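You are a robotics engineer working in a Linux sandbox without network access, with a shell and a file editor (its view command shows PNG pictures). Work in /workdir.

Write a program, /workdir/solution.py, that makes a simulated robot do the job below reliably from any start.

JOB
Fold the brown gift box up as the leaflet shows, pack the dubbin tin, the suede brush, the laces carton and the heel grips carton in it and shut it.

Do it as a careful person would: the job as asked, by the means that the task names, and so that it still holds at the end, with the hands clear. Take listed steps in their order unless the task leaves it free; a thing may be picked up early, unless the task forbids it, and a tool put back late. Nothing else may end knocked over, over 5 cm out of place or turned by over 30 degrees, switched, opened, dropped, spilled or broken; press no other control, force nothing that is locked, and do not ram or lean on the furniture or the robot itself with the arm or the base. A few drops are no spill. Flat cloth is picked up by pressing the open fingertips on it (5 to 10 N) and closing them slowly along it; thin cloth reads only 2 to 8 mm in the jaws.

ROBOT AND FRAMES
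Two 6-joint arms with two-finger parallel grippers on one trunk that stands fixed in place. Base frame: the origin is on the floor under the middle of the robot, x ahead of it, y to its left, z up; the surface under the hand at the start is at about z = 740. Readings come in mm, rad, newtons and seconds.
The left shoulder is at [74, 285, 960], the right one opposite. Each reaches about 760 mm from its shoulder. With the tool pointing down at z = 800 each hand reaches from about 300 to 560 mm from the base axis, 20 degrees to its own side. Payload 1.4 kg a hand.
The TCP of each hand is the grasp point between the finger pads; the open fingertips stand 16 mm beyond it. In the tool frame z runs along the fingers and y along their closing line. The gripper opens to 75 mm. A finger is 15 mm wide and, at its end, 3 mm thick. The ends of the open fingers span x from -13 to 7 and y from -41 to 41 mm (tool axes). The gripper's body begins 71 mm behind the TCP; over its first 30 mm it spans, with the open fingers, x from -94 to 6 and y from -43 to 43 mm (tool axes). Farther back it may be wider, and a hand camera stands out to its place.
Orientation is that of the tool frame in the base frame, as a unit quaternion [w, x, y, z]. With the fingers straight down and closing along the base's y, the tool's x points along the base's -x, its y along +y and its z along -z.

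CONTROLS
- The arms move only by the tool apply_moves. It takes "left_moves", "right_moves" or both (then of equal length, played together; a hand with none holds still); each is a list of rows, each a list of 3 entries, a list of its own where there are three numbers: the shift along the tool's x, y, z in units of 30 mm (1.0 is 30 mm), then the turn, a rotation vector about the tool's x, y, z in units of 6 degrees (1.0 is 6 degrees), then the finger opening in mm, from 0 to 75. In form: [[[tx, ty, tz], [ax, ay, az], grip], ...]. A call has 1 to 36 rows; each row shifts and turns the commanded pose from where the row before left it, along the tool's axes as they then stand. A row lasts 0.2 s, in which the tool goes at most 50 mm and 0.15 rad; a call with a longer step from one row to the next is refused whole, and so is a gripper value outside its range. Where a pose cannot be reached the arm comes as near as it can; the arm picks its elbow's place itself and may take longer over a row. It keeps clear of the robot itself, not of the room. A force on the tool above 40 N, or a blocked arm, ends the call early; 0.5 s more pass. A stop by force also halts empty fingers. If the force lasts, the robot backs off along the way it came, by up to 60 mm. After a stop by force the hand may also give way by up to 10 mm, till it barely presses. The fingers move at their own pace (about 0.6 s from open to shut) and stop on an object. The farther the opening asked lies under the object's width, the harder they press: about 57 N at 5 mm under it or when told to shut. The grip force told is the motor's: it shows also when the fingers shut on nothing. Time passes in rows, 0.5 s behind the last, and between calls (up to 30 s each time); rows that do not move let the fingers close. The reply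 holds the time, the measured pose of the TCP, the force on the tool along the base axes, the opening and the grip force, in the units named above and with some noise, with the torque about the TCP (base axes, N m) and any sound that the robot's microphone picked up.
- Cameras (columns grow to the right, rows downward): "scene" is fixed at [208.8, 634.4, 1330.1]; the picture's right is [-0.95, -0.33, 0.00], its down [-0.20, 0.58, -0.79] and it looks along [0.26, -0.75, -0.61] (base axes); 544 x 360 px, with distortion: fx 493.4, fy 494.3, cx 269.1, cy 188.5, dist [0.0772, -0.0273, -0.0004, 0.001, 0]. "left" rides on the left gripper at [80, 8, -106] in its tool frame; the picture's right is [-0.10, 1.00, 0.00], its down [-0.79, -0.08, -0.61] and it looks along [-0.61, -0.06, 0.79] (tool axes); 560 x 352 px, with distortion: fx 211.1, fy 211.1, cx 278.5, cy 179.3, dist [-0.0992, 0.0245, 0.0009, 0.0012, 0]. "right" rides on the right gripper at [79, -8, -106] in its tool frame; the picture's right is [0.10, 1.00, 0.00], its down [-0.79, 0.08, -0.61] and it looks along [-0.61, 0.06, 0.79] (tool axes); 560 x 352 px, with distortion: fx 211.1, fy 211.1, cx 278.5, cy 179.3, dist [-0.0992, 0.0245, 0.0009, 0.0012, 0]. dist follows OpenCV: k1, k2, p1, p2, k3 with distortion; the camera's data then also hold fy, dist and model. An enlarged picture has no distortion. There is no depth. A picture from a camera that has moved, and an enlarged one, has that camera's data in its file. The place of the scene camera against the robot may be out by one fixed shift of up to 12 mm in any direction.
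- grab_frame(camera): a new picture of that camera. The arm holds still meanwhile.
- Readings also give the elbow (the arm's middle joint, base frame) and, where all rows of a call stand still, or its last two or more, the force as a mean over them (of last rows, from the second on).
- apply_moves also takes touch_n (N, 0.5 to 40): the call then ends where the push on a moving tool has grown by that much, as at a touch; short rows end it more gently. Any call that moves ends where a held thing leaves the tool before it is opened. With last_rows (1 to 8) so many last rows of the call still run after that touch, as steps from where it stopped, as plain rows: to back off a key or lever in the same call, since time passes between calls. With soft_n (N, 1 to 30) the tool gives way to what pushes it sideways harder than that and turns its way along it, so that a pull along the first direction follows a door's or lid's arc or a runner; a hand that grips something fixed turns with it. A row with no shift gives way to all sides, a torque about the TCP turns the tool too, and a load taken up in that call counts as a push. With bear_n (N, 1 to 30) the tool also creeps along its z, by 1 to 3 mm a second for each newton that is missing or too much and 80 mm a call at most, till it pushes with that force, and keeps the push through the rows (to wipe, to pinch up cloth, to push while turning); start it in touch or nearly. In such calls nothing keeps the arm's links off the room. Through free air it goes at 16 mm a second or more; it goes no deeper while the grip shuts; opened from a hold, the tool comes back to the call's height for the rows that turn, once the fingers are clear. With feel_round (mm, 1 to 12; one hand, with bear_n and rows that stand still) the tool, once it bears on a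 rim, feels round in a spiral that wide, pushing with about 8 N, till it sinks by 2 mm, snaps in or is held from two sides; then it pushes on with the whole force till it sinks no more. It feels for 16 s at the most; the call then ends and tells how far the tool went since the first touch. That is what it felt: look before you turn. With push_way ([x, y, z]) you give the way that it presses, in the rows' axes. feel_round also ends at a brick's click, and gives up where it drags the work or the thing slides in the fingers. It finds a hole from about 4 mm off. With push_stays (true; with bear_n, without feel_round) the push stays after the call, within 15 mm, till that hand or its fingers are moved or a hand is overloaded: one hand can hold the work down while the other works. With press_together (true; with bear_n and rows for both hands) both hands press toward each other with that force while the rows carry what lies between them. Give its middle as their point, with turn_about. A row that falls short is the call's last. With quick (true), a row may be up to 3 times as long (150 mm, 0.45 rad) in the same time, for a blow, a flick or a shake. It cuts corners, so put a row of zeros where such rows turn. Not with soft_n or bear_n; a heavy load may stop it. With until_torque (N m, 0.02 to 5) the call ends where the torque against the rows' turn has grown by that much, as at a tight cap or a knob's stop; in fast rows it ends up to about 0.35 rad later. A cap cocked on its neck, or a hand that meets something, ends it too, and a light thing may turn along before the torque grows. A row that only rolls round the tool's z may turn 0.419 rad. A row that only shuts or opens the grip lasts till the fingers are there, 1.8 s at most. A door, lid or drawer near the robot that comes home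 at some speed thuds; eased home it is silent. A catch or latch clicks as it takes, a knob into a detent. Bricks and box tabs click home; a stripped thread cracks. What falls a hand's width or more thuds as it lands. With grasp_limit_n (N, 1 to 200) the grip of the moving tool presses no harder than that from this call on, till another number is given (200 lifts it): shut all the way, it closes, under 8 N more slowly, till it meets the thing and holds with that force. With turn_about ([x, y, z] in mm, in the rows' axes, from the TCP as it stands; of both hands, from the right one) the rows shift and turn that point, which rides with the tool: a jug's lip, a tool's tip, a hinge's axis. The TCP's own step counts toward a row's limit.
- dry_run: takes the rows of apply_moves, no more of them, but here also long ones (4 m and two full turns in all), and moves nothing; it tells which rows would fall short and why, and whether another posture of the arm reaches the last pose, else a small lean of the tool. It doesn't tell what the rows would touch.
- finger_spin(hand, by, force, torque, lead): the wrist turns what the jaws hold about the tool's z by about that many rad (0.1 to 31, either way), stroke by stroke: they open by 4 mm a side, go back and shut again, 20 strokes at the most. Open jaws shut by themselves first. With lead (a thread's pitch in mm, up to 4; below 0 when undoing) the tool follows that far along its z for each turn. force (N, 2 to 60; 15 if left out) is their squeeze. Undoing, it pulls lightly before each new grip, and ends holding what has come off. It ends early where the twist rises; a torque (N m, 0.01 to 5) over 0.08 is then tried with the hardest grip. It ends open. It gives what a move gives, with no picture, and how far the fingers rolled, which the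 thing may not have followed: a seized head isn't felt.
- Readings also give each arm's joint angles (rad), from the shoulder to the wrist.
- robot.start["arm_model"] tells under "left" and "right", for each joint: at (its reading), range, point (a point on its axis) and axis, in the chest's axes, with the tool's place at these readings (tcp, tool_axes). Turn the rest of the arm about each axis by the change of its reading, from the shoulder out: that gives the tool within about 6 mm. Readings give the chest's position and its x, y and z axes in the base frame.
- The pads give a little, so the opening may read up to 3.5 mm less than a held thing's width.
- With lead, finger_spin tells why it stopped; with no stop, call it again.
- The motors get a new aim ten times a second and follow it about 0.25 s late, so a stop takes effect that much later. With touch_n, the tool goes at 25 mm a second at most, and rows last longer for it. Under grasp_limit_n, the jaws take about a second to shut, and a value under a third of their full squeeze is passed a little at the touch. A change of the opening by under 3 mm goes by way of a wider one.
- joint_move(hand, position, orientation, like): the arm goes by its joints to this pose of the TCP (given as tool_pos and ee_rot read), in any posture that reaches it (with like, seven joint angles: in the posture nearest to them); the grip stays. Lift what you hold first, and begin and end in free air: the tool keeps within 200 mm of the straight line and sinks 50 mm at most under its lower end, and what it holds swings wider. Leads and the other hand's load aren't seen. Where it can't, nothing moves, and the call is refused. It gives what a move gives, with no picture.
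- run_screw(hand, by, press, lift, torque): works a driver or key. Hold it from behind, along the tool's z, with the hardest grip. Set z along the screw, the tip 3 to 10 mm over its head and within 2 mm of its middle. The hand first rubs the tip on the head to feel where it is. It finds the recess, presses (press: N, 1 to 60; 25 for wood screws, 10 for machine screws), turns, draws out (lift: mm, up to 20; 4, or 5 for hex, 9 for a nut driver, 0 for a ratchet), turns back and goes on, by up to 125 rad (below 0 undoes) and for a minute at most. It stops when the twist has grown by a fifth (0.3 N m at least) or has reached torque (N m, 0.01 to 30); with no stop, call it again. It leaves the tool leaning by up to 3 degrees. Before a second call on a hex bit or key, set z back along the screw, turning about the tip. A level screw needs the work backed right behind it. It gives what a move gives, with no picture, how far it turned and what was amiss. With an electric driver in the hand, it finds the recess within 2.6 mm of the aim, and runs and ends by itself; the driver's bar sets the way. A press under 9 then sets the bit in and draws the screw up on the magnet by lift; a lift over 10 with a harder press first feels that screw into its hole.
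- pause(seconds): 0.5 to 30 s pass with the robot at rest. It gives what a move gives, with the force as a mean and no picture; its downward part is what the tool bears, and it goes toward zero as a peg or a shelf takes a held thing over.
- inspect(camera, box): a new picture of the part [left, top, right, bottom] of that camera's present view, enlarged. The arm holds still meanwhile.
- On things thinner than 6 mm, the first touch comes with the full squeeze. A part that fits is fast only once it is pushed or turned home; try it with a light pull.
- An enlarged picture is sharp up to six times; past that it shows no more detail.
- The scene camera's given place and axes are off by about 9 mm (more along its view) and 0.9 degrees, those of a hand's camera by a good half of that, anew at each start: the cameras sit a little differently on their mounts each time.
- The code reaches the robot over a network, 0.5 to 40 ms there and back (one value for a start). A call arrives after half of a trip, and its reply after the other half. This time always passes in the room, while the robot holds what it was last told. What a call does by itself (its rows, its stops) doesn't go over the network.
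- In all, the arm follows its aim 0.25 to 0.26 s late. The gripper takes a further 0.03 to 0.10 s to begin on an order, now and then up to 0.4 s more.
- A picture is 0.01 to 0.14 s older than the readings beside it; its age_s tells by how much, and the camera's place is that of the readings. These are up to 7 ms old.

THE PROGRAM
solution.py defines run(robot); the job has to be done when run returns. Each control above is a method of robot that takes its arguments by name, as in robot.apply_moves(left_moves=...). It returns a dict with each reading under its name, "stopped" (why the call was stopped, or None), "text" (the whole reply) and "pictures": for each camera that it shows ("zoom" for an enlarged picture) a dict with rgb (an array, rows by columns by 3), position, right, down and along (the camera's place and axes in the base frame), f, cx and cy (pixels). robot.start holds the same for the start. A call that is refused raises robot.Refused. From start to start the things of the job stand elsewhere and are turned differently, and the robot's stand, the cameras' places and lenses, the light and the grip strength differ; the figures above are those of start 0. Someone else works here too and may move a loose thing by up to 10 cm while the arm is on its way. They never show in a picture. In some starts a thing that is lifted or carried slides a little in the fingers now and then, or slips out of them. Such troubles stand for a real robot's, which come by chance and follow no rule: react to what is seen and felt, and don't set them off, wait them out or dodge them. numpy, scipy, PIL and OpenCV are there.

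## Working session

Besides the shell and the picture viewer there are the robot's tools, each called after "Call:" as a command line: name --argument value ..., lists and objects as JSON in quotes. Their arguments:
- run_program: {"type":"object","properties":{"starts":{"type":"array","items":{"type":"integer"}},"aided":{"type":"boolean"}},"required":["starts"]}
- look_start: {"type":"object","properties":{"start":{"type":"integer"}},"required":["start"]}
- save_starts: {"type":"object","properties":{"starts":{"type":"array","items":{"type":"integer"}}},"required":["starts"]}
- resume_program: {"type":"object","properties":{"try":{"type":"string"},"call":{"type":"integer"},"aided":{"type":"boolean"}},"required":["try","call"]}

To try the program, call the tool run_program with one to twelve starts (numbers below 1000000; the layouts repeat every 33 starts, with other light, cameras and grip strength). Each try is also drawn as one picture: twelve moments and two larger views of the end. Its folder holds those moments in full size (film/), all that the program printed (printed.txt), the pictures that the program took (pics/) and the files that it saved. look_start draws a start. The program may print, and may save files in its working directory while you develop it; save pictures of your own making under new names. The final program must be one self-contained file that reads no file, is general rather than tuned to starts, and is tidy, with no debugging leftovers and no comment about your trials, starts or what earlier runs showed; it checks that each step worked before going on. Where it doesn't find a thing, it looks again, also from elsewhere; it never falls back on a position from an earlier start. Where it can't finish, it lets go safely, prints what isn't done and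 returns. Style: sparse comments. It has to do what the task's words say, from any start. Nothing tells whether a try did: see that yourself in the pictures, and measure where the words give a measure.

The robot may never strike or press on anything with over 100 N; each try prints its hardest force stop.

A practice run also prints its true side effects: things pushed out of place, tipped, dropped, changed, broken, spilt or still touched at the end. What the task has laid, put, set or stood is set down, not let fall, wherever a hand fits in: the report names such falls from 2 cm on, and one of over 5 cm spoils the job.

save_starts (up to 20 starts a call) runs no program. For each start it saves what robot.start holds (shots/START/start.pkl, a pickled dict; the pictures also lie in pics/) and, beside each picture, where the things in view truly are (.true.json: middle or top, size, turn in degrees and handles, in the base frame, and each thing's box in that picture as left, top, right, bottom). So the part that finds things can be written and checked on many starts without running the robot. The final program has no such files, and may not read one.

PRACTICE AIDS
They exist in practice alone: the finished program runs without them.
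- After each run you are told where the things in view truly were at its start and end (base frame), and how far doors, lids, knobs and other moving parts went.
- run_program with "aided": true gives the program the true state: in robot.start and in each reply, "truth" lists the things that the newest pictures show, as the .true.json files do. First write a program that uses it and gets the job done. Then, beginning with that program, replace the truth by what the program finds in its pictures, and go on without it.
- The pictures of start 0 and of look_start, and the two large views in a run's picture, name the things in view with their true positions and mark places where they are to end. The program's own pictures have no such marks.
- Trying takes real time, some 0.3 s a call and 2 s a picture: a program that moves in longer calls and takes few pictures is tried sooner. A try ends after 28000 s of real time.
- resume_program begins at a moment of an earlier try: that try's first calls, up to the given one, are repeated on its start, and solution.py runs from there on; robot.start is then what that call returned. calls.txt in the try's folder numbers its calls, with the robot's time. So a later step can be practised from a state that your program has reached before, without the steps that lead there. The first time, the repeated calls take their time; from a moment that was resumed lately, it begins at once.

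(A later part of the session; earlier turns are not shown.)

```bash
cd /workdir && cat src/moves.py
```

```text
# ---------------------------------------------------------------- the moves of the folds, in the box frame

FRONT = ["front", "rim", "inner"]


def front_at(*states):
    return [{name: (deg, 6) for name, deg in zip(FRONT, angles)} for angles in states]


# How the front may stand before its top has been creased over, and afterwards.
UNCREASED = front_at((0, 10, 0), (25, 15, 0), (48, 28, 3), (45, 25, 38), (52, 28, 70))
CREASED = front_at((51, 57, 28), (52, 55, 60)) + [
    {"front": (90, 1.5), "rim": (84, 5), "inner": (96, 5), **{(name, s): (89.5, 0) for name in ("side", "front ear") for s in (1, -1)}}]


def lid_at(*states):
    return [{name: (deg, 4) for name, deg in zip(("back", "lid", "flap"), angles)} for angles in states]


SHUT = [{"back": (89, 2), "lid": (lid, 2.5), "flap": (85, 0)} for lid in (92, 84)]
SPRUNG = lid_at(*((back, lid, flap) for back, lid in ((85, 74), (80, 63), (70, 52), (55, 45)) for flap in (40, 60)))


def crease_frame(name, angles=None):
    """x along the crease, y the way its panel lies when flat, z the way it rises."""
    parent, point, axis, _ = PANELS[name]
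    a = vec(*axis, 0)
    return panel_pose(parent, angles or {}) @ pose(np.c_[a, np.cross(EZ, a), EZ], (*point, CARD / 2))


def polar(r, deg, aside=0.0):
    """A place r along a panel folded by deg, and that far off its outer face."""
    a = math.radians(deg)
    return vec(r * math.cos(a) + aside * math.sin(a), r * math.sin(a) - aside * math.cos(a))


def tool_at(R, point, at):
    return pose(R, np.asarray(point, float) - R @ at)


def holds(points, force, tilts=(15, 35)):
    """Ways to press the card down with the shut fingertips."""
    out = []
    for point, azimuth, tilt, roll in product(points, range(0, 360, 45), tilts, range(0, 360, 90)):
        R = rot(EZ, azimuth) @ rot(EY, -tilt) @ rot(EZ, roll) @ DOWN
        at = vec(1, 0, TIP) - (5, 2.5, 0) * np.sign(R[2].round(3))
        out.append(Step(tool_at(R, (*point, CARD), at), 0, force, at))
    return out


class Across:
    """A hand set to a crease, closing across it. Places and forces are (y, z) in the crease's frame."""

    def __init__(self, name, flip, lean, along):
        self.frame, self.flip, self.lean, self.along = crease_frame(name) @ pose(p=along * EX), flip, lean, along
        self.touching = {"front": FRONT, "rim": FRONT}.get(name, [name, *(n for n in FOLDS if PANELS[n][0] == name)])
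        self.name, self.key, self.cost = name, (name, flip, lean), 0.1 * abs(lean) + 0.02 * abs(along)

    def step(self, place, tilt, grip, finger, force=(0, 0)):
        """finger is how far outward of the jaws' middle the fingertips' line meets the place."""
        at = vec(1 + np.clip(self.lean, -5, 5), self.flip * finger, TIP)
        R = rot(EX, tilt) @ rot(EZ, 90 - 90 * self.flip) @ DOWN @ rot(EY, -self.lean)
        return Step(tool_at(R, (0, *place), at), grip, (0, *force), at).moved(self.frame)


class Lever(Across):
    """One fingertip stands on the card behind a crease; the other pad carries the panel's edge round as the hand tilts."""

    def __init__(self, name, length, tilt, *way):
        super().__init__(name, *way)
        self.length, self.tilt, self.foot, self.hardest = length, tilt, 42.0, 26
        self.squeeze = 12 if name == "flap" else 10
        self.steepest, self.stays = (12, 0.6) if name == "rim" else (90, 1)  # the rim shares its bend with the inner wall
        self.cost += 0.7 * (26 - tilt)

    def edge(self, deg):
        """The panel's edge as seen from the standing fingertip."""
        return polar(self.length, deg, CARD / 2) + (self.foot, -CARD / 2)

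    def set_for(self, deg):
        self.foot = min(42, 67 - polar(self.length, deg, CARD / 2)[0])
        return self

    def opening(self, tilt, deg):
        if deg - tilt < 90:
            return self.edge(deg) @ polar(1, tilt)
        return (CARD / 2 + polar(1, deg - 90) @ (self.foot, -CARD / 2)) / math.sin(math.radians(deg - tilt))

    def carried(self, deg, first, tilt):
        """The angle that the panel gets to from deg when the hand tilts from first to tilt."""
        height = self.edge(deg) @ polar(1, first + 90)
        return next((d for d in range(int(deg), int(tilt) + 80) if self.edge(d) @ polar(1, tilt + 90) >= height), 180)

    def stand(self, tilt, span, grip=None, press=0.0, up=0.0):
        return self.step((-self.foot, CARD / 2 + up), tilt, grip or span, -span / 2, (0, -min(press, self.hardest)))

    def sample(self):
        self.set_for(0)
        first = [self.stand(-4, 75, up=40), self.stand(-6, 75, press=11), self.stand(self.tilt, 58, press=26)]
        self.set_for(self.steepest)
        return first + [self.stand(1, 75, up=55), *(self.stand(self.tilt, span, press=26) for span in (60, 62 - self.steepest / 2.2))]


class Front(Across):
    """Raising the front wall and bending its top over, then rolling the inner wall down between the jaws."""

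    def __init__(self, angles, *way):
        super().__init__("front", *way)
        self.raised, self.bend = angles["front"] > 35 and angles["rim"] > 22, angles["rim"] + 0.8 * angles["inner"]
        self.edge = polar(43, angles["front"]) + polar(45.9, angles["front"] + self.bend)
        self.start = vec(max(self.edge[0], polar(43, angles["front"])[0] + 6) + 7, max(self.edge[1] - 12, -CARD / 2))

    def pad(self, place, force=(0, 0)):
        return self.step(place, -12, 32, 16, force)

    def lead(self, place, force=(0, 0), tilt=-20, grip=29):
        return self.step(place, tilt, grip, -grip / 2, force)

    def above(self, z):
        return self.lead((52, 60 + z)) if self.raised else self.pad(self.start + (0, z))

    def sweep(self):
        shorter = 81 - np.linalg.norm(polar(43, 0) + polar(40, max(self.bend, 10) + 15))
        rising = [self.pad(polar(r - shorter, deg), (-f, 0)) for r, deg, f in (
            (86, 12, 7.5), (82, 28, 6), (78, 45, 5), (76, 62, 4.3), (76, 78, 4.2)) if deg > heading(self.start) + 8]
        over = [self.pad(polar(6.9, 90 + deg) + (0, 43) + polar(27, 90 + deg, CARD / 2), polar(f, way))
                for deg, f, way in ((0, 5.5, 180), (20, 7, 197), (40, 7, 217), (55, 6.5, 235)) if deg > min(self.bend - 18, 50)]
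        return [self.pad(self.start, (0, -2 * (self.start[1] < 0))), self.pad(self.start - (9, 0), (-8, 0)), *rising, *over]

    def back(self):
        return [self.pad(p) for p in ((-10, 72), (10, 76), (36, 72), (62, 70), (72, 80))]

    def again(self):
        """The leading fingertip takes the inner wall near the rim, so that the rim bends and presses the ears down."""
        return [self.lead(*at) for at in (((52, 85),), ((52, 56),), ((30, 56),), ((14, 58), (-1.5, 0)), ((-2, 59), (-3.5, -1)),
                                          ((-15, 55), (-5, -5)), ((-23, 49), (-3, -12)), ((-25, 44), (-2, -18)))]

    def press(self, grip):
        return self.lead((2 - 0.94 * grip, 40), (-1.5, -23), grip=grip)

    def tuck(self):
        """The outer finger keeps the front wall up while the leading one draws the inner wall down."""
        return [self.lead(place, force, tilt, grip) for place, force, tilt, grip in (
            ((-25, 24), (-3, -18), -12, 28), ((-25, 14), (-4, -22), -4, 27), ((-25, 5), (-3, -24), 0, 27))]

    def astride(self, z, grip, press=0.0):
        return self.step((-3.5, z), 0, grip, 0, (0, -press))

    def sample(self):
        return [self.above(30), *([] if self.raised else self.sweep()[1::3]), *self.again()[::2], self.press(29), self.tuck()[-1]]


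class Seat(Across):
    """Pressing on the rim with the shut fingertips."""

    def __init__(self, *way):
        super().__init__("front", *way)

    def at(self, z, press=0.0):
        return self.step((-4.5, z), 0, 0, 0, (0, -press))

    def sample(self):
        return [self.at(90), self.at(45, 22)]


class Back(Across):
    """Raising the lid and the back wall: from flat by a fingertip low on the flap's outer face, then from underneath."""

    def __init__(self, angles, *way):
        super().__init__("back", *way)
        self.touching, self.last = ["back", "lid", "flap"], 102 + 0.9 * max(angles["lid"], 0)
        self.end = polar(43, angles["back"]) + polar(125, angles["back"] + angles["lid"])
        self.flat = self.end[1] < 25
        self.rest = heading(self.end) * (self.end[1] > 12)

    def at(self, r, deg, inward=0.0, onward=0.0):
        return self.step(polar(r, deg, -4), min(0.2 * deg - 42, -25), 60, 30, polar(-inward, deg, -onward))

    def above(self, z):
        return self.step(polar(203, self.rest, -4) + (0, z), -42, 60, 30)

    def sweep(self):
        if self.flat:
            return [self.at(190, self.rest - 0.5), self.at(172, self.rest - 0.3, 5),
                    *[self.at(172, deg, 4.5, 2.2) for deg in np.arange(40, self.rest, -3)[::-1]]]
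        under = max(self.rest - 12, 0)
        return [self.at(200, under), self.at(158, under), *[self.at(156, deg, 0.5, 1.8) for deg in np.arange(self.last, under, -4)[::-1]]]

    def back(self):
        if self.flat:
            return [self.at(170, 30, 3, 1), self.at(170, 18, 1), self.at(200, 15), self.at(203, 25)]
        return [self.at(154, self.last - 10, 0, 1), *[self.at(r, deg) for r, deg in ((154, 80), (156, 65), (162, 48), (200, 44), (205, 55))]]

    def sample(self):
        return [self.above(30), *self.sweep()[1::5], self.at(156, 60, 1, 2), self.at(156, self.last, 1, 2), self.back()[-1]]


def on_lid(deg, s, aside=CARD / 2, back=90):
    """A place on the lid when that is open by deg, in the frame of the back wall's crease."""
    return polar(43, back) + polar(s, 180 - deg, aside)


class Shut(Across):
    """Pushing the lid over with the leading fingertip; the rear one then backs the back wall."""

    def __init__(self, *way):
        super().__init__("back", *way)
        self.touching = FOLDS

    def lead(self, back, deg, s, push=0.0, inward=0.0):
        return self.step(on_lid(deg, s, CARD / 2 + 1, back), -42, 72, -37.5, polar(-inward, 180 - deg, -push))

    def sweep(self, back, lid):
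        opened, share = 180 - back - lid, 1 if lid < 30 else 0.55
        ahead = [(max(b, back), deg, s, push * share, inward) for b, deg, s, push, inward in (
            (60, 118, 98, 0.5, 0), (73, 103, 76, 1.5, 0.5), (84, 88, 60, 2.8, 1), (90, 76, 57, 4.2, 1.3), (90, 62, 57, 5, 1),
            (90, 47, 57, 5.2, 0.5), (90, 33, 57, 5.2, 0)) if deg < max(opened - 4, 40)]
        s = ahead[0][2] + 7
        return [self.lead(back - 14, opened + 14, s + 45), self.lead(back - 9, opened + 9, s), *[self.lead(*at) for at in ahead]]

    def claw(self, deg, down, forward, back=90):
        """down bears on the lid; forward, beyond the first newton or two, on the back wall."""
        place, rear = on_lid(deg, 57 - 0.3 * (32 - deg), CARD / 2 + 1, back), forward ** 2 / (forward ** 2 + down ** 2 + 1)
        grip = min((CARD / 2 + polar(33, back)[0] - place[0]) / math.cos(math.radians(42)) - 2, 72)
        return self.step(place + polar(grip * rear, -42), -42, grip, grip * (rear - 0.5) - 1.5, (-forward, -down))

    def press(self, down):
        return self.step(on_lid(1, 52, CARD / 2 + 1), -32, 70, -36.5, (0, -down))

    def sample(self):
        return [*self.sweep(47, 0)[::2], self.claw(32, 0, 16, 86), self.press(15)]


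class Tuck(Across):
    """Holding the box by its rim; then, with a fingertip on the flap, bending that in and bringing the lid down."""

    def __init__(self, *way):
        super().__init__("back", *way)
        self.touching, self.rest = FOLDS, 54.0

    def foot(self, up=0.0, press=0.0):
        return self.step((-140 - up / 3, up - CARD / 2), 22, 0, -3, (press / 4, -press))

    def flap(self, deg, bent, share=1.0, off=0.0):
        """share is how much of the lid's spring this fingertip bears."""
        t, r, along = np.clip((bent - self.rest) / (100 - self.rest), 0, 1), 21, 180 - deg + bent
        normal = min(5.5 * (bent - self.rest) + 90 * t ** 3, 340) / r * (off == 0)
        drag = (270 * share - normal * (r + polar(125, bent)[0])) / polar(125, bent)[1]
        place = on_lid(deg, 125, 0, 90 - 4 * t) + polar(r, along, CARD / 2 + off)
        return self.step(place, 12, 0, 1 - 3.5 * t, polar(drag, along, -normal))

    def land(self, opened):
        return [self.flap(deg, self.rest + more, share) for deg, more, share in (
            (opened + 12, 0, 0), (opened + 2, 0, 0), (opened - 2, 5, 0.4), ((opened + 24) / 2, 12, 1))]

    def bend(self):
        return [self.flap(*at) for at in ((26.5, 80), (25.5, 92), (24.5, 103), (18, 102), (12, 100))]

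    def leave(self):
        return [self.flap(12, 96, 0, 1), self.flap(15, 95, 0, 10), self.flap(22, 95, 0, 35)]

    def sample(self):
        return [self.foot(60), self.foot(0, 16), *self.land(32)[::3], *self.bend()[2::2], self.leave()[-1]]


class Handle(Across):
    """Pinching an upright side."""

    def __init__(self, side, *way):
        super().__init__(("side", side), *way)
        self.touching = [("side", side)]

    def at(self, z, grip):
        return self.step((0, z), 0, grip, 0)


class Ear:
    """Pinching an ear of an upright side and turning it round with the wrist, from one angle to another."""

    def __init__(self, name, rest, flip, lean, first, last):
        self.frame, self.flip, self.lean = crease_frame(name, {("side", name[1]): 87}), flip, lean
        self.radius = (54.5 if name[0] == "front ear" else 49.5) - 17 + 2 * flip
        self.rest, self.first, self.last, self.touching = rest, max(first, rest), last, [name, ("side", name[1])]
        self.key, self.cost = (name, flip, lean), 0.1 * abs(lean) + 0.04 * first + 0.15 * (140 - last)

    def at(self, deg, grip, up=0.0):
        out, along = (self.frame[:3, 1:3] @ polar(1, a) for a in (deg, max(deg, self.first)))
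        R = rot(EZ, heading(along * self.flip) + 180) @ DOWN @ rot(EY, -self.lean)
        radius = self.radius - 0.12 * max(self.first - deg, 0)
        return Step(tool_at(R, self.frame[:3, 3] + radius * out + up * EZ, vec(1, 0, TIP)), grip)

    def closing(self, t, up=0.0):
        turn = self.first - self.rest
        return self.at(self.first - (turn + 4) * (1 - t), 6 + (30 + 0.6 * turn) * (1 - t), up)

    def above(self, z):
        return self.closing(0, z)

    def sweep(self):
        return [self.at(deg, 0) for deg in np.arange(self.last, self.first, -7)[::-1]]

    def sample(self):
        return [self.above(40), *[self.at(deg, 3) for deg in np.linspace(self.first, self.last, 5)]]


class Grasp:
    """Taking an item across its width, the fingertips just off the table; steps are in the item's frame."""

    def __init__(self, item, lean, slant):
        self.width, self.lean, self.slant, self.point = item.size[1], lean, slant, vec(-2, 0, 8)
        self.T = tool_at(DOWN @ rot(EY, -lean), (0, 0, 12 + abs(lean) / 15), self.point)

    def at(self, up, spare, press=0.0):
        return Step(pose(p=up * EZ) @ self.T, np.clip(self.width + spare, 0, 75), (0, 0, -press), self.point)

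    def taking(self, up, spare, press=0.0):
        """Slanted sideways where a wall or the trunk is near."""
        step = self.at(up + abs(self.slant) / 4, spare, press)
        return step.moved(about(move_pts(step.T, self.point), EX, self.slant))


def choose_grasp(arms, item, spots, room, spare):
    """The best way to take the item to one of the spots, (cost, pose) each: (merit, hand, grasp, from, to), or None."""
    best = None
    for slants in ((0,), (-9, 9), (-17, 17)):
        for hand, lean, slant in product(HANDS, (0, -12, 15, -25, 30, -38, 45), slants):
            grasp = Grasp(item, lean, slant)

            def merit(step, T, opening):
                return Trial(arms[hand], [step(z, opening).moved(T) for z in (0, 35, 66)], room, ["base"], 0).merit

            starts = [(m, T) for T in item.alike(item.T) if (m := merit(grasp.taking, T, 20)) > 0]
            ends = [(m, cost, T) for cost, spot in spots if starts for T in item.alike(spot) if (m := merit(grasp.at, T, spare)) > 0]
            for (m, A), (n, cost, B) in product(starts, ends):
                roll = abs(joints_for(hand, A @ grasp.T)[0] - joints_for(hand, B @ grasp.T)[0])[5]
                value = (m + n) / 2 - cost - 0.12 * abs(lean) - roll
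                if best is None or value > best[0]:
                    best = value, hand, grasp, A, B
        if best:
            return best
    return None


def box_path(start, end, step=10.0):
    """Places of the box on its way, turning about the blank's middle, at most step degrees or 3 steps in mm apart."""
    turn = (end[2] - start[2] + 200) % 360 - 200
    a, b = (vec(*p[:2]) + polar(55, p[2]) for p in (start, end))
    n = math.ceil(max(abs(turn), np.linalg.norm(b - a) / 3, 1) / step)
    return [vec(*(a + t * (b - a) - polar(55, start[2] + t * turn)), wrap(start[2] + t * turn)) for t in np.linspace(0, 1, n + 1)]


def across(kind, alongs, *args):
    return [kind(*args, flip, lean, along) for flip in (1, -1) for lean in (0, 10, 20, 30, -10) for along in alongs]


def lever_moves(name):
    kind, s = name if isinstance(name, tuple) else (name, 0)
    length, alongs = {"side": (41.1, (0, -35, 35)), "rim": (45.9, (0, -18, 18)), "wing": (33.8, (11 * s, -5 * s, 27 * s)),
                      "flap": (34, (0, -45, 45))}[kind]
    return [way for tilt in ((28, 25) if kind == "rim" else (26, 21)) for way in across(Lever, alongs, name, length, tilt)]


def fold_moves(name, angles):
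    """The ways to make a fold, and the ways for the other hand to hold the card meanwhile."""
    rest = angles[name]
    kind, s = name if isinstance(name, tuple) else (name, 0)
    if kind == "back":
        return across(Back, (0, -40, 40), angles), holds(product((-12, 3), (-40, 0, 40)), (3, 0, -20), (22, 32))
    if kind == "front":
        return across(Front, (0, -18, 18), angles), holds(product((15, 45), (-50, 0, 50)), (-4, 0, -24))
    ways = [Ear(name, rest * (rest > 10), *way) for way in product((1, -1), (-15, 0, 15, 30), (0, 25, 45), (140, 120))]
    far = (-130, -90) if kind == "back ear" else (110, 200)
    return ways, holds([*product((-35, 35), (-50 * s, 0)), *product(far, (-60, 0, 60))], (0, 0, -12))


def choose_one(arms, box, ways, room):
    """The best of the ways for one hand with the box at that pose: (merit, hand, way), or None."""
    tried = [(Trial(arms[hand], [s.moved(box) for s in way.sample()], room, way.touching).merit, hand, way)
             for hand in arms for way in ways]
    return max(((m - way.cost, hand, way) for m, hand, way in tried if m > 0), key=lambda t: t[0], default=None)


def choose(arms, box, ways, held, room, later=None):
    """The best pair of a way and a hold with the box at that pose: (merit, hand, way, hold), or None."""
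    best = None
    for hand in HANDS:
        tried = [(Trial(arms[hand], [s.moved(box) for s in way.sample()], room, way.touching), way) for way in ways]
        tried = sorted((t for t in tried if t[0].merit > 0), key=lambda t: t[1].cost - t[0].merit)[:6]
        holders = [(Trial(arms[OTHER[hand]], [s.moved(box)], later or room, []), s) for s in held if tried]
        for trial, way in tried:
            for other, hold in holders:
                if other.merit > 0 and (best is None or min(trial.merit, other.merit) - way.cost > best[0]):
                    room_between = trial.beside(other)
                    value = min(trial.merit, other.merit, room_between / 2) - way.cost
                    if room_between > 0 and (best is None or value > best[0]):
                        best = value, hand, way, hold
    return best
```

Call:
run_program --starts '[84,86,88,89,90,93,94,95,96,97]' --aided true

```text
start 84: the program ran to its end; ended at 1242 s after 678 calls; force stops 2, the hardest at 42 N; side effects: none; picture: runs/081_start84/film.png
truly, at the start (base frame, mm): brown gift box middle [399.0, -87.0, 741.0], turned -101.0 degrees; dubbin tin middle [331.0, 136.0, 751.0], turned 4.0 degrees; brown gift box inside top [401.0, -87.0, 743.0], turned -101.0 degrees; suede brush middle [526.0, 160.0, 753.0], turned 133.0 degrees; laces carton middle [379.0, -298.0, 749.0], turned -121.0 degrees; heel grips carton middle [569.0, -362.0, 749.0], turned -29.0 degrees; brown gift box left front ear middle [332.0, 51.0, 741.0], turned to -0.0 degrees (shut 90.0, open 0.0); brown gift box right side middle [376.0, -208.0, 741.0], turned to 0.0 degrees (shut 90.0, open 0.0); brown gift box right front ear middle [286.0, -191.0, 741.0], turned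 to -0.0 degrees (shut 90.0, open 0.0); brown gift box left side middle [422.0, 34.0, 741.0], turned to 0.0 degrees (shut 90.0, open 0.0); brown gift box right back ear middle [463.0, -224.0, 741.0], turned to 0.0 degrees (shut 90.0, open 0.0); brown gift box wall top middle [287.0, -66.0, 741.0], turned to -0.0 degrees (shut 90.0, open 0.0); brown gift box front wall middle [311.0, -70.0, 741.0], turned to -0.0 degrees (shut 90.0, open 0.0); brown gift box inner wall middle [263.0, -61.0, 741.0], turned to -0.0 degrees (shut 90.0, open 0.0); brown gift box left back ear middle [509.0, 17.0, 741.0], turned to 0.0 degrees (shut 90.0, open 0.0); brown gift box right lid wing middle [551.0, -231.0, 741.0], turned to 0.0 degrees (shut 90.0, open 0.0)
truly, at the end (base frame, mm): brown gift box middle [427.0, -40.0, 741.0], turned 171.0 degrees; dubbin tin middle [410.0, 198.0, 751.0], turned 34.0 degrees; brown gift box inside top [427.0, -42.0, 743.0], turned 171.0 degrees; suede brush middle [510.0, 176.0, 753.0], turned 179.0 degrees; laces carton middle [547.0, -428.0, 749.0], turned 180.0 degrees; heel grips carton middle [569.0, -362.0, 749.0], turned -29.0 degrees; brown gift box wall top middle [437.0, 23.0, 784.0], turned to 91.3 degrees (shut 90.0, open 0.0); brown gift box left side middle [527.0, -56.0, 763.0], turned to 89.2 degrees (shut 90.0, open 0.0); brown gift box left front ear middle [511.0, 11.0, 763.0], turned to 89.5 degrees (shut 90.0, open 0.0); brown gift box inner wall middle [437.0, 20.0, 763.0], turned to 87.8 degrees (shut 90.0, open 0.0); brown gift box front wall middle [438.0, 27.0, 763.0], turned to 89.3 degrees (shut 90.0, open 0.0); brown gift box left back ear middle [493.0, -121.0, 763.0], turned to 78.5 degrees (shut 90.0, open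 0.0); brown gift box right front ear middle [363.0, 35.0, 763.0], turned to 89.5 degrees (shut 90.0, open 0.0); brown gift box right side middle [326.0, -24.0, 763.0], turned to 89.2 degrees (shut 90.0, open 0.0); brown gift box back wall middle [413.0, -128.0, 744.0], turned to 6.3 degrees (shut 90.0, open 0.0); brown gift box right back ear middle [340.0, -94.0, 763.0], turned to 84.2 degrees (shut 90.0, open 0.0)
truly, parts that move: brown gift box left front ear turns from 90 (shut) to 0 (open) degrees: -0 at the start, -9.5 to 120 on the way, 89.5 at the end; brown gift box right side turns from 90 (shut) to 0 (open) degrees: 0 at the start, 0 to 139.9 on the way, 89.2 at the end; brown gift box right front ear turns from 90 (shut) to 0 (open) degrees: -0 at the start, -11.7 to 142.7 on the way, 89.5 at the end; brown gift box left side turns from 90 (shut) to 0 (open) degrees: 0 at the start, 0 to 138.9 on the way, 89.2 at the end; brown gift box right back ear turns from 90 (shut) to 0 (open) degrees: 0 at the start, -11.7 to 142.8 on the way, 84.2 at the end; brown gift box wall top turns from 90 (shut) to 0 (open) degrees: -0 at the start, -0.2 to 98.8 on the way, 91.3 at the end; brown gift box front wall turns from 90 (shut) to 0 (open) degrees: -0 at the start, -2.3 to 92.6 on the way, 89.3 at the end; brown gift box inner wall turns from 90 (shut) to 0 (open) degrees: -0 at the start, -0.7 to 110.3 on the way, 87.8 at the end
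TROUBLE in fold-back-wall-up 675 Trouble('gave up')

start 86: the program ran to its end; ended at 1332 s after 742 calls; force stops 1, the hardest at 40 N; side effects: none; picture: runs/081_start86/film.png
truly, at the start (base frame, mm): brown gift box middle [404.0, -113.0, 741.0], turned -122.0 degrees; dubbin tin middle [344.0, 178.0, 751.0], turned 107.0 degrees; brown gift box inside top [405.0, -114.0, 743.0], turned -122.0 degrees; suede brush middle [541.0, 108.0, 753.0], turned -56.0 degrees; laces carton middle [322.0, -391.0, 749.0], turned 35.0 degrees; heel grips carton middle [430.0, -379.0, 749.0], turned -14.0 degrees; brown gift box right side middle [338.0, -217.0, 741.0], turned to 0.0 degrees (shut 90.0, open 0.0); brown gift box inner wall middle [286.0, -39.0, 741.0], turned to -0.0 degrees (shut 90.0, open 0.0); brown gift box wall top middle [307.0, -52.0, 741.0], turned to -0.0 degrees (shut 90.0, open 0.0); brown gift box right front ear middle [261.0, -169.0, 741.0], turned to -0.0 degrees (shut 90.0, open 0.0); brown gift box front wall middle [328.0, -66.0, 741.0], turned to -0.0 degrees (shut 90.0, open 0.0); brown gift box right back ear middle [413.0, -264.0, 741.0], turned to 0.0 degrees (shut 90.0, open 0.0); brown gift box left front ear middle [391.0, 40.0, 741.0], turned to -0.0 degrees (shut 90.0, open 0.0); brown gift box back wall middle [479.0, -160.0, 741.0], turned to -0.0 degrees (shut 90.0, open 0.0); brown gift box right lid wing middle [493.0, -302.0, 741.0], turned to 0.0 degrees (shut 90.0, open 0.0); brown gift box left side middle [469.0, -9.0, 741.0], turned to 0.0 degrees (shut 90.0, open 0.0)
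truly, at the end (base frame, mm): brown gift box middle [395.0, -15.0, 741.0], turned 167.0 degrees; dubbin tin middle [347.0, 22.0, 754.0], turned 34.0 degrees; brown gift box inside top [395.0, -16.0, 743.0], turned 167.0 degrees; suede brush middle [442.0, 2.0, 756.0], turned -14.0 degrees; laces carton middle [344.0, -43.0, 752.0], turned -12.0 degrees; skate wheel middle [342.0, 327.0, 776.0], turned 0.0 degrees; skate wheel middle [342.0, 407.0, 776.0], turned 0.0 degrees; thumb nut middle [423.0, 312.0, 756.0], turned -90.0 degrees; yellow cone cushion middle [423.0, 367.0, 754.0], turned -90.0 degrees; toe stop middle [485.0, 312.0, 769.0], turned -90.0 degrees; blue barrel cushion middle [423.0, 422.0, 754.0], turned -90.0 degrees; parts board middle [463.0, 367.0, 759.0], turned -90.0 degrees; cushion washer middle [488.0, 367.0, 760.0], turned -90.0 degrees; brown gift box back wall middle [379.0, -81.0, 763.0], turned to 87.3 degrees (shut 90.0, open 0.0); cushion washer middle [488.0, 422.0, 760.0], turned -90.0 degrees; brown gift box wall top middle [409.0, 48.0, 785.0], turned to 81.1 degrees (shut 90.0, open 0.0)
truly, parts that move: brown gift box right side turns from 90 (shut) to 0 (open) degrees: 0 at the start, 0 to 140.9 on the way, 89.8 at the end; brown gift box inner wall turns from 90 (shut) to 0 (open) degrees: -0 at the start, -0.9 to 109 on the way, 97.8 at the end; brown gift box wall top turns from 90 (shut) to 0 (open) degrees: -0 at the start, -0.3 to 97.4 on the way, 81.1 at the end; brown gift box right front ear turns from 90 (shut) to 0 (open) degrees: -0 at the start, -13.7 to 143 on the way, 89.5 at the end; brown gift box front wall turns from 90 (shut) to 0 (open) degrees: -0 at the start, -1.9 to 91.8 on the way, 89.4 at the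 end; brown gift box right back ear turns from 90 (shut) to 0 (open) degrees: 0 at the start, -13.7 to 142.4 on the way, 89.3 at the end; brown gift box left front ear turns from 90 (shut) to 0 (open) degrees: -0 at the start, -14.6 to 140 on the way, 89.5 at the end; brown gift box back wall turns from 90 (shut) to 0 (open) degrees: -0 at the start, -0.4 to 90.6 on the way, 87.3 at the end
ALL DONE 742 2677

start 88: the program ran to its end; ended at 455 s after 273 calls; force stops 0; side effects: none; picture: runs/081_start88/film.png
truly, at the start (base frame, mm): brown gift box middle [427.0, -91.0, 741.0], turned -123.0 degrees; dubbin tin middle [361.0, 254.0, 751.0], turned -61.0 degrees; brown gift box inside top [429.0, -92.0, 743.0], turned -123.0 degrees; suede brush middle [498.0, 216.0, 753.0], turned -41.0 degrees; laces carton middle [312.0, -352.0, 749.0], turned 9.0 degrees; heel grips carton middle [508.0, -371.0, 749.0], turned -116.0 degrees; brown gift box right side middle [360.0, -194.0, 741.0], turned to 0.0 degrees (shut 90.0, open 0.0); brown gift box inner wall middle [311.0, -16.0, 741.0], turned to 0.0 degrees (shut 90.0, open 0.0); brown gift box right back ear middle [434.0, -243.0, 741.0], turned to 0.0 degrees (shut 90.0, open 0.0); brown gift box wall top middle [332.0, -29.0, 741.0], turned to -0.0 degrees (shut 90.0, open 0.0); brown gift box right front ear middle [283.0, -144.0, 741.0], turned to -0.0 degrees (shut 90.0, open 0.0); brown gift box front wall middle [352.0, -43.0, 741.0], turned to -0.0 degrees (shut 90.0, open 0.0); brown gift box left front ear middle [418.0, 61.0, 741.0], turned to -0.0 degrees (shut 90.0, open 0.0); brown gift box back wall middle [502.0, -140.0, 741.0], turned to -0.0 degrees (shut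 90.0, open 0.0); brown gift box right lid wing middle [512.0, -282.0, 741.0], turned to 0.0 degrees (shut 90.0, open 0.0); brown gift box lid middle [572.0, -186.0, 741.0], turned to -0.0 degrees (shut 90.0, open 0.0)
truly, at the end (base frame, mm): brown gift box middle [429.0, -96.0, 741.0], turned -122.0 degrees; dubbin tin middle [361.0, 254.0, 751.0], turned -61.0 degrees; brown gift box inside top [430.0, -97.0, 743.0], turned -122.0 degrees; suede brush middle [454.0, 220.0, 753.0], turned 0.0 degrees; laces carton middle [312.0, -352.0, 749.0], turned 9.0 degrees; heel grips carton middle [415.0, -371.0, 749.0], turned -90.0 degrees; brown gift box right side middle [373.0, -185.0, 763.0], turned to 82.2 degrees (shut 90.0, open 0.0); brown gift box right front ear middle [296.0, -136.0, 763.0], turned to 0.1 degrees (shut 90.0, open 0.0); brown gift box front wall middle [353.0, -49.0, 742.0], turned to 0.2 degrees (shut 90.0, open 0.0); brown gift box right back ear middle [448.0, -232.0, 763.0], turned to 0.1 degrees (shut 90.0, open 0.0); brown gift box wall top middle [332.0, -35.0, 742.0], turned to -0.0 degrees (shut 90.0, open 0.0); brown gift box inner wall middle [312.0, -22.0, 742.0], turned to -0.0 degrees (shut 90.0, open 0.0); brown gift box back wall middle [504.0, -144.0, 742.0], turned to 0.0 degrees (shut 90.0, open 0.0); brown gift box left side middle [485.0, -8.0, 763.0], turned to 82.0 degrees (shut 90.0, open 0.0); brown gift box left front ear middle [407.0, 41.0, 763.0], turned to -0.3 degrees (shut 90.0, open 0.0); brown gift box right lid wing middle [517.0, -286.0, 742.0], turned to 0.0 degrees (shut 90.0, open 0.0)
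truly, parts that move: brown gift box right side turns from 90 (shut) to 0 (open) degrees: 0 at the start, 0 to 138.5 on the way, 82.2 at the end; brown gift box inner wall turns from 90 (shut) to 0 (open) degrees: 0 at the start, 0 to 0 on the way, -0 at the end; brown gift box right back ear turns from 90 (shut) to 0 (open) degrees: 0 at the start, -8.5 to 0.1 on the way, 0.1 at the end; brown gift box wall top turns from 90 (shut) to 0 (open) degrees: -0 at the start, -0 to -0 on the way, -0 at the end; brown gift box right front ear turns from 90 (shut) to 0 (open) degrees: -0 at the start, -8.5 to 0.1 on the way, 0.1 at the end; brown gift box front wall turns from 90 (shut) to 0 (open) degrees: -0 at the start, -0 to 0.3 on the way, 0.2 at the end; brown gift box left front ear turns from 90 (shut) to 0 (open) degrees: -0 at the start, -6.8 to -0 on the way, -0.3 at the end; brown gift box back wall turns from 90 (shut) to 0 (open) degrees: -0 at the start, -0 to 0.1 on the way, 0 at the end
TROUBLE in turn-box 270 Trouble('gave up')

start 89: the program ran to its end; ended at 1312 s after 730 calls; force stops 1, the hardest at 40 N; side effects: none; picture: runs/081_start89/film.png
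truly, at the start (base frame, mm): brown gift box middle [414.0, -37.0, 741.0], turned -91.0 degrees; dubbin tin middle [404.0, 183.0, 751.0], turned 107.0 degrees; brown gift box inside top [416.0, -37.0, 743.0], turned -91.0 degrees; suede brush middle [505.0, 241.0, 753.0], turned 24.0 degrees; laces carton middle [370.0, -364.0, 749.0], turned -131.0 degrees; heel grips carton middle [551.0, -352.0, 749.0], turned 39.0 degrees; brown gift box right front ear middle [321.0, -159.0, 741.0], turned to -0.0 degrees (shut 90.0, open 0.0); brown gift box left front ear middle [324.0, 87.0, 741.0], turned to -0.0 degrees (shut 90.0, open 0.0); brown gift box wall top middle [300.0, -35.0, 741.0], turned to -0.0 degrees (shut 90.0, open 0.0); brown gift box inner wall middle [275.0, -35.0, 741.0], turned to 0.0 degrees (shut 90.0, open 0.0); brown gift box right side middle [412.0, -160.0, 741.0], turned to 0.0 degrees (shut 90.0, open 0.0); brown gift box front wall middle [325.0, -36.0, 741.0], turned to -0.0 degrees (shut 90.0, open 0.0); brown gift box left side middle [416.0, 86.0, 741.0], turned to 0.0 degrees (shut 90.0, open 0.0); brown gift box right back ear middle [501.0, -161.0, 741.0], turned to 0.0 degrees (shut 90.0, open 0.0); brown gift box back wall middle [503.0, -38.0, 741.0], turned to -0.0 degrees (shut 90.0, open 0.0); brown gift box left back ear middle [504.0, 85.0, 741.0], turned to 0.0 degrees (shut 90.0, open 0.0)
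truly, at the end (base frame, mm): brown gift box middle [431.0, -5.0, 741.0], turned 170.0 degrees; brown gift box inside top [430.0, -6.0, 743.0], turned 170.0 degrees; brown gift box wall top middle [441.0, 59.0, 785.0], turned to 90.3 degrees (shut 90.0, open 0.0); brown gift box front wall middle [442.0, 62.0, 763.0], turned to 89.3 degrees (shut 90.0, open 0.0); brown gift box inner wall middle [441.0, 55.0, 763.0], turned to 88.8 degrees (shut 90.0, open 0.0); brown gift box lid flap middle [440.0, 51.0, 761.0], turned to 83.7 degrees (shut 90.0, open 0.0); brown gift box lid middle [429.0, -12.0, 781.0], turned to 95.8 degrees (shut 90.0, open 0.0); brown gift box right side middle [330.0, 12.0, 763.0], turned to 89.8 degrees (shut 90.0, open 0.0); brown gift box right lid wing middle [333.0, 6.0, 765.0], turned to 87.7 degrees (shut 90.0, open 0.0); toe stop middle [485.0, 362.0, 769.0], turned -90.0 degrees; brown gift box left side middle [531.0, -22.0, 763.0], turned to 89.8 degrees (shut 90.0, open 0.0); thumb nut middle [423.0, 362.0, 756.0], turned -90.0 degrees; brown gift box back wall middle [419.0, -72.0, 763.0], turned to 87.2 degrees (shut 90.0, open 0.0); brown gift box right back ear middle [344.0, -55.0, 763.0], turned to 89.3 degrees (shut 90.0, open 0.0); cushion washer middle [488.0, 417.0, 760.0], turned -90.0 degrees; yellow cone cushion middle [423.0, 417.0, 754.0], turned -90.0 degrees
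truly, parts that move: brown gift box right front ear turns from 90 (shut) to 0 (open) degrees: -0 at the start, -13 to 142.5 on the way, 89.5 at the end; brown gift box left front ear turns from 90 (shut) to 0 (open) degrees: -0 at the start, -11.3 to 137.3 on the way, 89.5 at the end; brown gift box wall top turns from 90 (shut) to 0 (open) degrees: -0 at the start, -0.1 to 99 on the way, 90.3 at the end; brown gift box inner wall turns from 90 (shut) to 0 (open) degrees: 0 at the start, -0.7 to 110.1 on the way, 88.8 at the end; brown gift box right side turns from 90 (shut) to 0 (open) degrees: 0 at the start, 0 to 140.5 on the way, 89.8 at the end; brown gift box front wall turns from 90 (shut) to 0 (open) degrees: -0 at the start, -3.4 to 92.5 on the way, 89.3 at the end; brown gift box left side turns from 90 (shut) to 0 (open) degrees: 0 at the start, 0 to 139.7 on the way, 89.8 at the end; brown gift box right back ear turns from 90 (shut) to 0 (open) degrees: 0 at the start, -13 to 142 on the way, 89.3 at the end
TROUBLE in shut-lid 727 RuntimeError('time')

start 90: the program ran to its end; ended at 1315 s after 687 calls; force stops 0; side effects: none; picture: runs/081_start90/film.png
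truly, at the start (base frame, mm): brown gift box middle [438.0, -124.0, 741.0], turned -87.0 degrees; dubbin tin middle [520.0, 150.0, 751.0], turned -102.0 degrees; brown gift box inside top [440.0, -124.0, 743.0], turned -87.0 degrees; suede brush middle [386.0, 117.0, 753.0], turned -44.0 degrees; laces carton middle [367.0, -418.0, 749.0], turned 51.0 degrees; heel grips carton middle [578.0, -310.0, 749.0], turned 177.0 degrees; skate wheel middle [342.0, 407.0, 776.0], turned 0.0 degrees; blue barrel cushion middle [423.0, 422.0, 754.0], turned -90.0 degrees; skate wheel middle [342.0, 327.0, 776.0], turned 0.0 degrees; brown gift box right front ear middle [354.0, -253.0, 741.0], turned to -0.0 degrees (shut 90.0, open 0.0); yellow cone cushion middle [423.0, 367.0, 754.0], turned -90.0 degrees; cushion washer middle [488.0, 422.0, 760.0], turned -90.0 degrees; cushion washer middle [488.0, 367.0, 760.0], turned -90.0 degrees; parts board middle [463.0, 367.0, 759.0], turned -90.0 degrees; thumb nut middle [423.0, 312.0, 756.0], turned -90.0 degrees; brown gift box right side middle [446.0, -247.0, 741.0], turned to 0.0 degrees (shut 90.0, open 0.0)
truly, at the end (base frame, mm): brown gift box middle [438.0, -42.0, 741.0], turned 171.0 degrees; dubbin tin middle [514.0, 178.0, 751.0], turned -102.0 degrees; brown gift box inside top [438.0, -43.0, 743.0], turned 171.0 degrees; suede brush middle [413.0, 192.0, 753.0], turned -1.0 degrees; laces carton middle [367.0, -418.0, 749.0], turned 51.0 degrees; heel grips carton middle [464.0, -379.0, 749.0], turned 180.0 degrees; brown gift box right side middle [337.0, -26.0, 763.0], turned to 89.3 degrees (shut 90.0, open 0.0); brown gift box right front ear middle [374.0, 33.0, 763.0], turned to 89.5 degrees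 (shut 90.0, open 0.0); brown gift box right back ear middle [351.0, -95.0, 763.0], turned to 84.5 degrees (shut 90.0, open 0.0); brown gift box wall top middle [448.0, 22.0, 784.0], turned to 92.0 degrees (shut 90.0, open 0.0); brown gift box inner wall middle [447.0, 18.0, 763.0], turned to 87.0 degrees (shut 90.0, open 0.0); brown gift box front wall middle [448.0, 25.0, 763.0], turned to 89.3 degrees (shut 90.0, open 0.0); brown gift box lid flap middle [406.0, -247.0, 839.0], turned to 58.7 degrees (shut 90.0, open 0.0); brown gift box right lid wing middle [319.0, -177.0, 798.0], turned to 90.5 degrees (shut 90.0, open 0.0); brown gift box back wall middle [424.0, -130.0, 744.0], turned to 5.5 degrees (shut 90.0, open 0.0); brown gift box lid middle [413.0, -200.0, 784.0], turned to 32.1 degrees (shut 90.0, open 0.0)
truly, parts that move: brown gift box right front ear turns from 90 (shut) to 0 (open) degrees: -0 at the start, -11 to 144.7 on the way, 89.5 at the end; brown gift box right side turns from 90 (shut) to 0 (open) degrees: 0 at the start, 0 to 139.6 on the way, 89.3 at the end; brown gift box wall top turns from 90 (shut) to 0 (open) degrees: -0 at the start, -0.3 to 98.2 on the way, 92 at the end; brown gift box front wall turns from 90 (shut) to 0 (open) degrees: -0 at the start, -4.2 to 92.7 on the way, 89.3 at the end; brown gift box right back ear turns from 90 (shut) to 0 (open) degrees: 0 at the start, -11 to 143.4 on the way, 84.5 at the end; brown gift box inner wall turns from 90 (shut) to 0 (open) degrees: 0 at the start, -1.2 to 110.7 on the way, 87 at the end; brown gift box left front ear turns from 90 (shut) to 0 (open) degrees: -0 at the start, -10.4 to 118.9 on the way, 89.5 at the end; brown gift box back wall turns from 90 (shut) to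 0 (open) degrees: -0 at the start, -0.6 to 18.5 on the way, 5.5 at the end
TROUBLE in fold-back-wall-up 684 RuntimeError('time')

start 93: the program ran to its end; ended at 1328 s after 727 calls; force stops 1, the hardest at 40 N; side effects: gift is still touched; gift lid is still touched; gift left side is still touched; picture: runs/081_start93/film.png
truly, at the start (base frame, mm): brown gift box middle [445.0, -53.0, 741.0], turned -69.0 degrees; dubbin tin middle [315.0, 156.0, 751.0], turned -27.0 degrees; brown gift box inside top [446.0, -52.0, 743.0], turned -69.0 degrees; suede brush middle [438.0, 175.0, 753.0], turned 70.0 degrees; laces carton middle [477.0, -244.0, 749.0], turned 179.0 degrees; heel grips carton middle [516.0, -341.0, 749.0], turned -83.0 degrees; brown gift box left front ear middle [315.0, 29.0, 741.0], turned to -0.0 degrees (shut 90.0, open 0.0); brown gift box left side middle [400.0, 62.0, 741.0], turned to 0.0 degrees (shut 90.0, open 0.0); brown gift box inner wall middle [316.0, -103.0, 741.0], turned to 0.0 degrees (shut 90.0, open 0.0); brown gift box wall top middle [338.0, -94.0, 741.0], turned to -0.0 degrees (shut 90.0, open 0.0); brown gift box front wall middle [362.0, -85.0, 741.0], turned to -0.0 degrees (shut 90.0, open 0.0); brown gift box right front ear middle [404.0, -201.0, 741.0], turned to -0.0 degrees (shut 90.0, open 0.0); brown gift box left back ear middle [483.0, 94.0, 741.0], turned to 0.0 degrees (shut 90.0, open 0.0); brown gift box right side middle [489.0, -168.0, 741.0], turned to 0.0 degrees (shut 90.0, open 0.0); brown gift box back wall middle [528.0, -21.0, 741.0], turned to -0.0 degrees (shut 90.0, open 0.0); brown gift box left lid wing middle [568.0, 116.0, 741.0], turned to 0.0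 degrees (shut 90.0, open 0.0)
truly, at the end (base frame, mm): brown gift box middle [411.0, 53.0, 742.0], turned 166.0 degrees; dubbin tin middle [331.0, 250.0, 751.0], turned 3.0 degrees; brown gift box inside top [411.0, 51.0, 743.0], turned 166.0 degrees; suede brush middle [431.0, 247.0, 753.0], turned 1.0 degrees; laces carton middle [432.0, -309.0, 749.0], turned -179.0 degrees; heel grips carton middle [516.0, -341.0, 749.0], turned -83.0 degrees; brown gift box lid flap middle [410.0, 44.0, 907.0], turned to 54.4 degrees (shut 90.0, open 0.0); brown gift box left side middle [511.0, 29.0, 763.0], turned to 89.1 degrees (shut 90.0, open 0.0); brown gift box left front ear middle [499.0, 98.0, 763.0], turned to 89.5 degrees (shut 90.0, open 0.0); brown gift box inner wall middle [426.0, 112.0, 763.0], turned to 87.5 degrees (shut 90.0, open 0.0); brown gift box left back ear middle [472.0, -28.0, 763.0], turned to 90.1 degrees (shut 90.0, open 0.0); brown gift box front wall middle [428.0, 119.0, 763.0], turned to 89.3 degrees (shut 90.0, open 0.0); brown gift box wall top middle [427.0, 116.0, 785.0], turned to 91.6 degrees (shut 90.0, open 0.0); brown gift box back wall middle [396.0, -13.0, 763.0], turned to 90.6 degrees (shut 90.0, open 0.0); brown gift box lid middle [401.0, 8.0, 844.0], turned to 18.9 degrees (shut 90.0, open 0.0); brown gift box right lid wing middle [311.0, 46.0, 841.0], turned to 94.2 degrees (shut 90.0, open 0.0)
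truly, parts that move: brown gift box left front ear turns from 90 (shut) to 0 (open) degrees: -0 at the start, -8.9 to 138.3 on the way, 89.5 at the end; brown gift box left side turns from 90 (shut) to 0 (open) degrees: 0 at the start, 0 to 138.6 on the way, 89.1 at the end; brown gift box inner wall turns from 90 (shut) to 0 (open) degrees: 0 at the start, -0.5 to 106.4 on the way, 87.5 at the end; brown gift box wall top turns from 90 (shut) to 0 (open) degrees: -0 at the start, -0.3 to 98.9 on the way, 91.6 at the end; brown gift box front wall turns from 90 (shut) to 0 (open) degrees: -0 at the start, -1.9 to 94.2 on the way, 89.3 at the end; brown gift box right front ear turns from 90 (shut) to 0 (open) degrees: -0 at the start, -9.1 to 142.8 on the way, 89.5 at the end; brown gift box left back ear turns from 90 (shut) to 0 (open) degrees: 0 at the start, -8.9 to 138.9 on the way, 90.1 at the end; brown gift box right side turns from 90 (shut) to 0 (open) degrees: 0 at the start, 0 to 139.3 on the way, 89.3 at the end
TROUBLE in fold-back-wall-up 724 RuntimeError('time')

start 94: the program ran to its end; ended at 1074 s after 576 calls; force stops 3, the hardest at 46 N; side effects: none; picture: runs/081_start94/film.png
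truly, at the start (base frame, mm): brown gift box middle [334.0, -35.0, 741.0], turned -94.0 degrees; dubbin tin middle [380.0, 232.0, 751.0], turned -138.0 degrees; brown gift box inside top [335.0, -35.0, 743.0], turned -94.0 degrees; suede brush middle [488.0, 201.0, 753.0], turned 70.0 degrees; laces carton middle [273.0, -274.0, 749.0], turned 149.0 degrees; heel grips carton middle [516.0, -327.0, 749.0], turned 12.0 degrees; brown gift box left side middle [343.0, 88.0, 741.0], turned to 0.0 degrees (shut 90.0, open 0.0); brown gift box left front ear middle [252.0, 95.0, 741.0], turned to -0.0 degrees (shut 90.0, open 0.0); brown gift box right side middle [325.0, -158.0, 741.0], turned to 0.0 degrees (shut 90.0, open 0.0); brown gift box left back ear middle [431.0, 81.0, 741.0], turned to 0.0 degrees (shut 90.0, open 0.0); brown gift box right back ear middle [413.0, -164.0, 741.0], turned to 0.0 degrees (shut 90.0, open 0.0); brown gift box front wall middle [245.0, -28.0, 741.0], turned to -0.0 degrees (shut 90.0, open 0.0); brown gift box right front ear middle [234.0, -151.0, 741.0], turned to -0.0 degrees (shut 90.0, open 0.0); brown gift box wall top middle [220.0, -26.0, 741.0], turned to -0.0 degrees (shut 90.0, open 0.0); brown gift box back wall middle [423.0, -41.0, 741.0], turned to -0.0 degrees (shut 90.0, open 0.0); brown gift box inner wall middle [195.0, -24.0, 741.0], turned to 0.0 degrees (shut 90.0, open 0.0)
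truly, at the end (base frame, mm): brown gift box middle [424.0, 4.0, 742.0], turned 168.0 degrees; dubbin tin middle [389.0, 244.0, 751.0], turned -116.0 degrees; brown gift box inside top [423.0, 2.0, 743.0], turned 168.0 degrees; suede brush middle [455.0, 252.0, 753.0], turned 91.0 degrees; laces carton middle [384.0, -318.0, 749.0], turned -180.0 degrees; heel grips carton middle [516.0, -327.0, 749.0], turned 12.0 degrees; brown gift box wall top middle [438.0, 67.0, 785.0], turned to 90.4 degrees (shut 90.0, open 0.0); brown gift box left side middle [523.0, -18.0, 763.0], turned to 89.1 degrees (shut 90.0, open 0.0); brown gift box inner wall middle [437.0, 63.0, 763.0], turned to 88.7 degrees (shut 90.0, open 0.0); brown gift box left front ear middle [511.0, 51.0, 763.0], turned to 89.5 degrees (shut 90.0, open 0.0); brown gift box left back ear middle [485.0, -82.0, 763.0], turned to 74.5 degrees (shut 90.0, open 0.0); brown gift box front wall middle [438.0, 70.0, 763.0], turned to 89.3 degrees (shut 90.0, open 0.0); brown gift box right front ear middle [365.0, 83.0, 763.0], turned to 89.5 degrees (shut 90.0, open 0.0); brown gift box back wall middle [405.0, -83.0, 741.0], turned to -0.0 degrees (shut 90.0, open 0.0); brown gift box right side middle [324.0, 26.0, 763.0], turned to 89.1 degrees (shut 90.0, open 0.0); brown gift box right back ear middle [334.0, -45.0, 763.0], turned to 83.9 degrees (shut 90.0, open 0.0)
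truly, parts that move: brown gift box left side turns from 90 (shut) to 0 (open) degrees: 0 at the start, 0 to 140.6 on the way, 89.1 at the end; brown gift box left front ear turns from 90 (shut) to 0 (open) degrees: -0 at the start, -13.2 to 140.4 on the way, 89.5 at the end; brown gift box right side turns from 90 (shut) to 0 (open) degrees: 0 at the start, 0 to 139.1 on the way, 89.1 at the end; brown gift box left back ear turns from 90 (shut) to 0 (open) degrees: 0 at the start, -13.1 to 126.4 on the way, 74.5 at the end; brown gift box right back ear turns from 90 (shut) to 0 (open) degrees: 0 at the start, -10.9 to 142.5 on the way, 83.9 at the end; brown gift box front wall turns from 90 (shut) to 0 (open) degrees: -0 at the start, -6.8 to 93.6 on the way, 89.3 at the end; brown gift box right front ear turns from 90 (shut) to 0 (open) degrees: -0 at the start, -10.9 to 142.7 on the way, 89.5 at the end; brown gift box wall top turns from 90 (shut) to 0 (open) degrees: -0 at the start, -0.4 to 96.9 on the way, 90.4 at the end
TROUBLE in fold-back-wall-up 573 Trouble('gave up')

start 95: the program ran to its end; ended at 1363 s after 761 calls; force stops 0; side effects: gift back is still touched; gift flap is still touched; picture: runs/081_start95/film.png
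truly, at the start (base frame, mm): brown gift box middle [465.0, -61.0, 741.0], turned -50.0 degrees; dubbin tin middle [602.0, 204.0, 751.0], turned 146.0 degrees; brown gift box inside top [466.0, -60.0, 743.0], turned -50.0 degrees; suede brush middle [406.0, 162.0, 753.0], turned 13.0 degrees; laces carton middle [696.0, -178.0, 749.0], turned 58.0 degrees; heel grips carton middle [506.0, -279.0, 749.0], turned -134.0 degrees; skate wheel middle [392.0, 457.0, 776.0], turned 0.0 degrees; skate wheel middle [392.0, 377.0, 776.0], turned 0.0 degrees; brown gift box inner wall middle [359.0, -150.0, 741.0], turned to 0.0 degrees (shut 90.0, open 0.0); brown gift box wall top middle [377.0, -135.0, 741.0], turned to -0.0 degrees (shut 90.0, open 0.0); brown gift box front wall middle [396.0, -119.0, 741.0], turned to -0.0 degrees (shut 90.0, open 0.0); brown gift box left front ear middle [316.0, -26.0, 741.0], turned to -0.0 degrees (shut 90.0, open 0.0); blue barrel cushion middle [473.0, 472.0, 754.0], turned -90.0 degrees; yellow cone cushion middle [473.0, 417.0, 754.0], turned -90.0 degrees; brown gift box right front ear middle [474.0, -214.0, 741.0], turned to -0.0 degrees (shut 90.0, open 0.0); thumb nut middle [473.0, 362.0, 756.0], turned -90.0 degrees
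truly, at the end (base frame, mm): brown gift box middle [415.0, 12.0, 741.0], turned 172.0 degrees; dubbin tin middle [365.0, 39.0, 754.0], turned 109.0 degrees; brown gift box inside top [415.0, 10.0, 743.0], turned 172.0 degrees; suede brush middle [457.0, 31.0, 756.0], turned -8.0 degrees; laces carton middle [362.0, -14.0, 752.0], turned -8.0 degrees; heel grips carton middle [447.0, -21.0, 752.0], turned 172.0 degrees; brown gift box lid flap middle [423.0, 71.0, 823.0], turned to 65.1 degrees (shut 90.0, open 0.0); brown gift box back wall middle [405.0, -55.0, 763.0], turned to 89.0 degrees (shut 90.0, open 0.0); brown gift box lid middle [413.0, 1.0, 810.0], turned to 67.3 degrees (shut 90.0, open 0.0); brown gift box wall top middle [424.0, 76.0, 785.0], turned to 80.8 degrees (shut 90.0, open 0.0); brown gift box inner wall middle [423.0, 72.0, 765.0], turned to 98.2 degrees (shut 90.0, open 0.0); brown gift box front wall middle [425.0, 79.0, 763.0], turned to 89.4 degrees (shut 90.0, open 0.0); brown gift box right back ear middle [329.0, -41.0, 763.0], turned to 89.5 degrees (shut 90.0, open 0.0); brown gift box left back ear middle [483.0, -63.0, 763.0], turned to 89.5 degrees (shut 90.0, open 0.0); brown gift box right front ear middle [350.0, 86.0, 764.0], turned to 89.5 degrees (shut 90.0, open 0.0); brown gift box left front ear middle [498.0, 65.0, 764.0], turned to 89.5 degrees (shut 90.0, open 0.0)
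truly, parts that move: brown gift box inner wall turns from 90 (shut) to 0 (open) degrees: 0 at the start, -1.4 to 110.2 on the way, 98.2 at the end; brown gift box wall top turns from 90 (shut) to 0 (open) degrees: -0 at the start, -0 to 94.4 on the way, 80.8 at the end; brown gift box front wall turns from 90 (shut) to 0 (open) degrees: -0 at the start, -2.6 to 92.7 on the way, 89.4 at the end; brown gift box left front ear turns from 90 (shut) to 0 (open) degrees: -0 at the start, -10.3 to 137.2 on the way, 89.5 at the end; brown gift box right front ear turns from 90 (shut) to 0 (open) degrees: -0 at the start, -11.3 to 141.8 on the way, 89.5 at the end; brown gift box left back ear turns from 90 (shut) to 0 (open) degrees: 0 at the start, -10.3 to 140.2 on the way, 89.5 at the end; brown gift box left lid wing turns from 90 (shut) to 0 (open) degrees: 0 at the start, 0 to 156.5 on the way, 93.4 at the end; brown gift box left side turns from 90 (shut) to 0 (open) degrees: 0 at the start, 0 to 139.3 on the way, 88.6 at the end
TROUBLE in shut-lid 758 RuntimeError('time')

start 96: the program ran to its end; ended at 1154 s after 598 calls; force stops 0; side effects: none; picture: runs/081_start96/film.png
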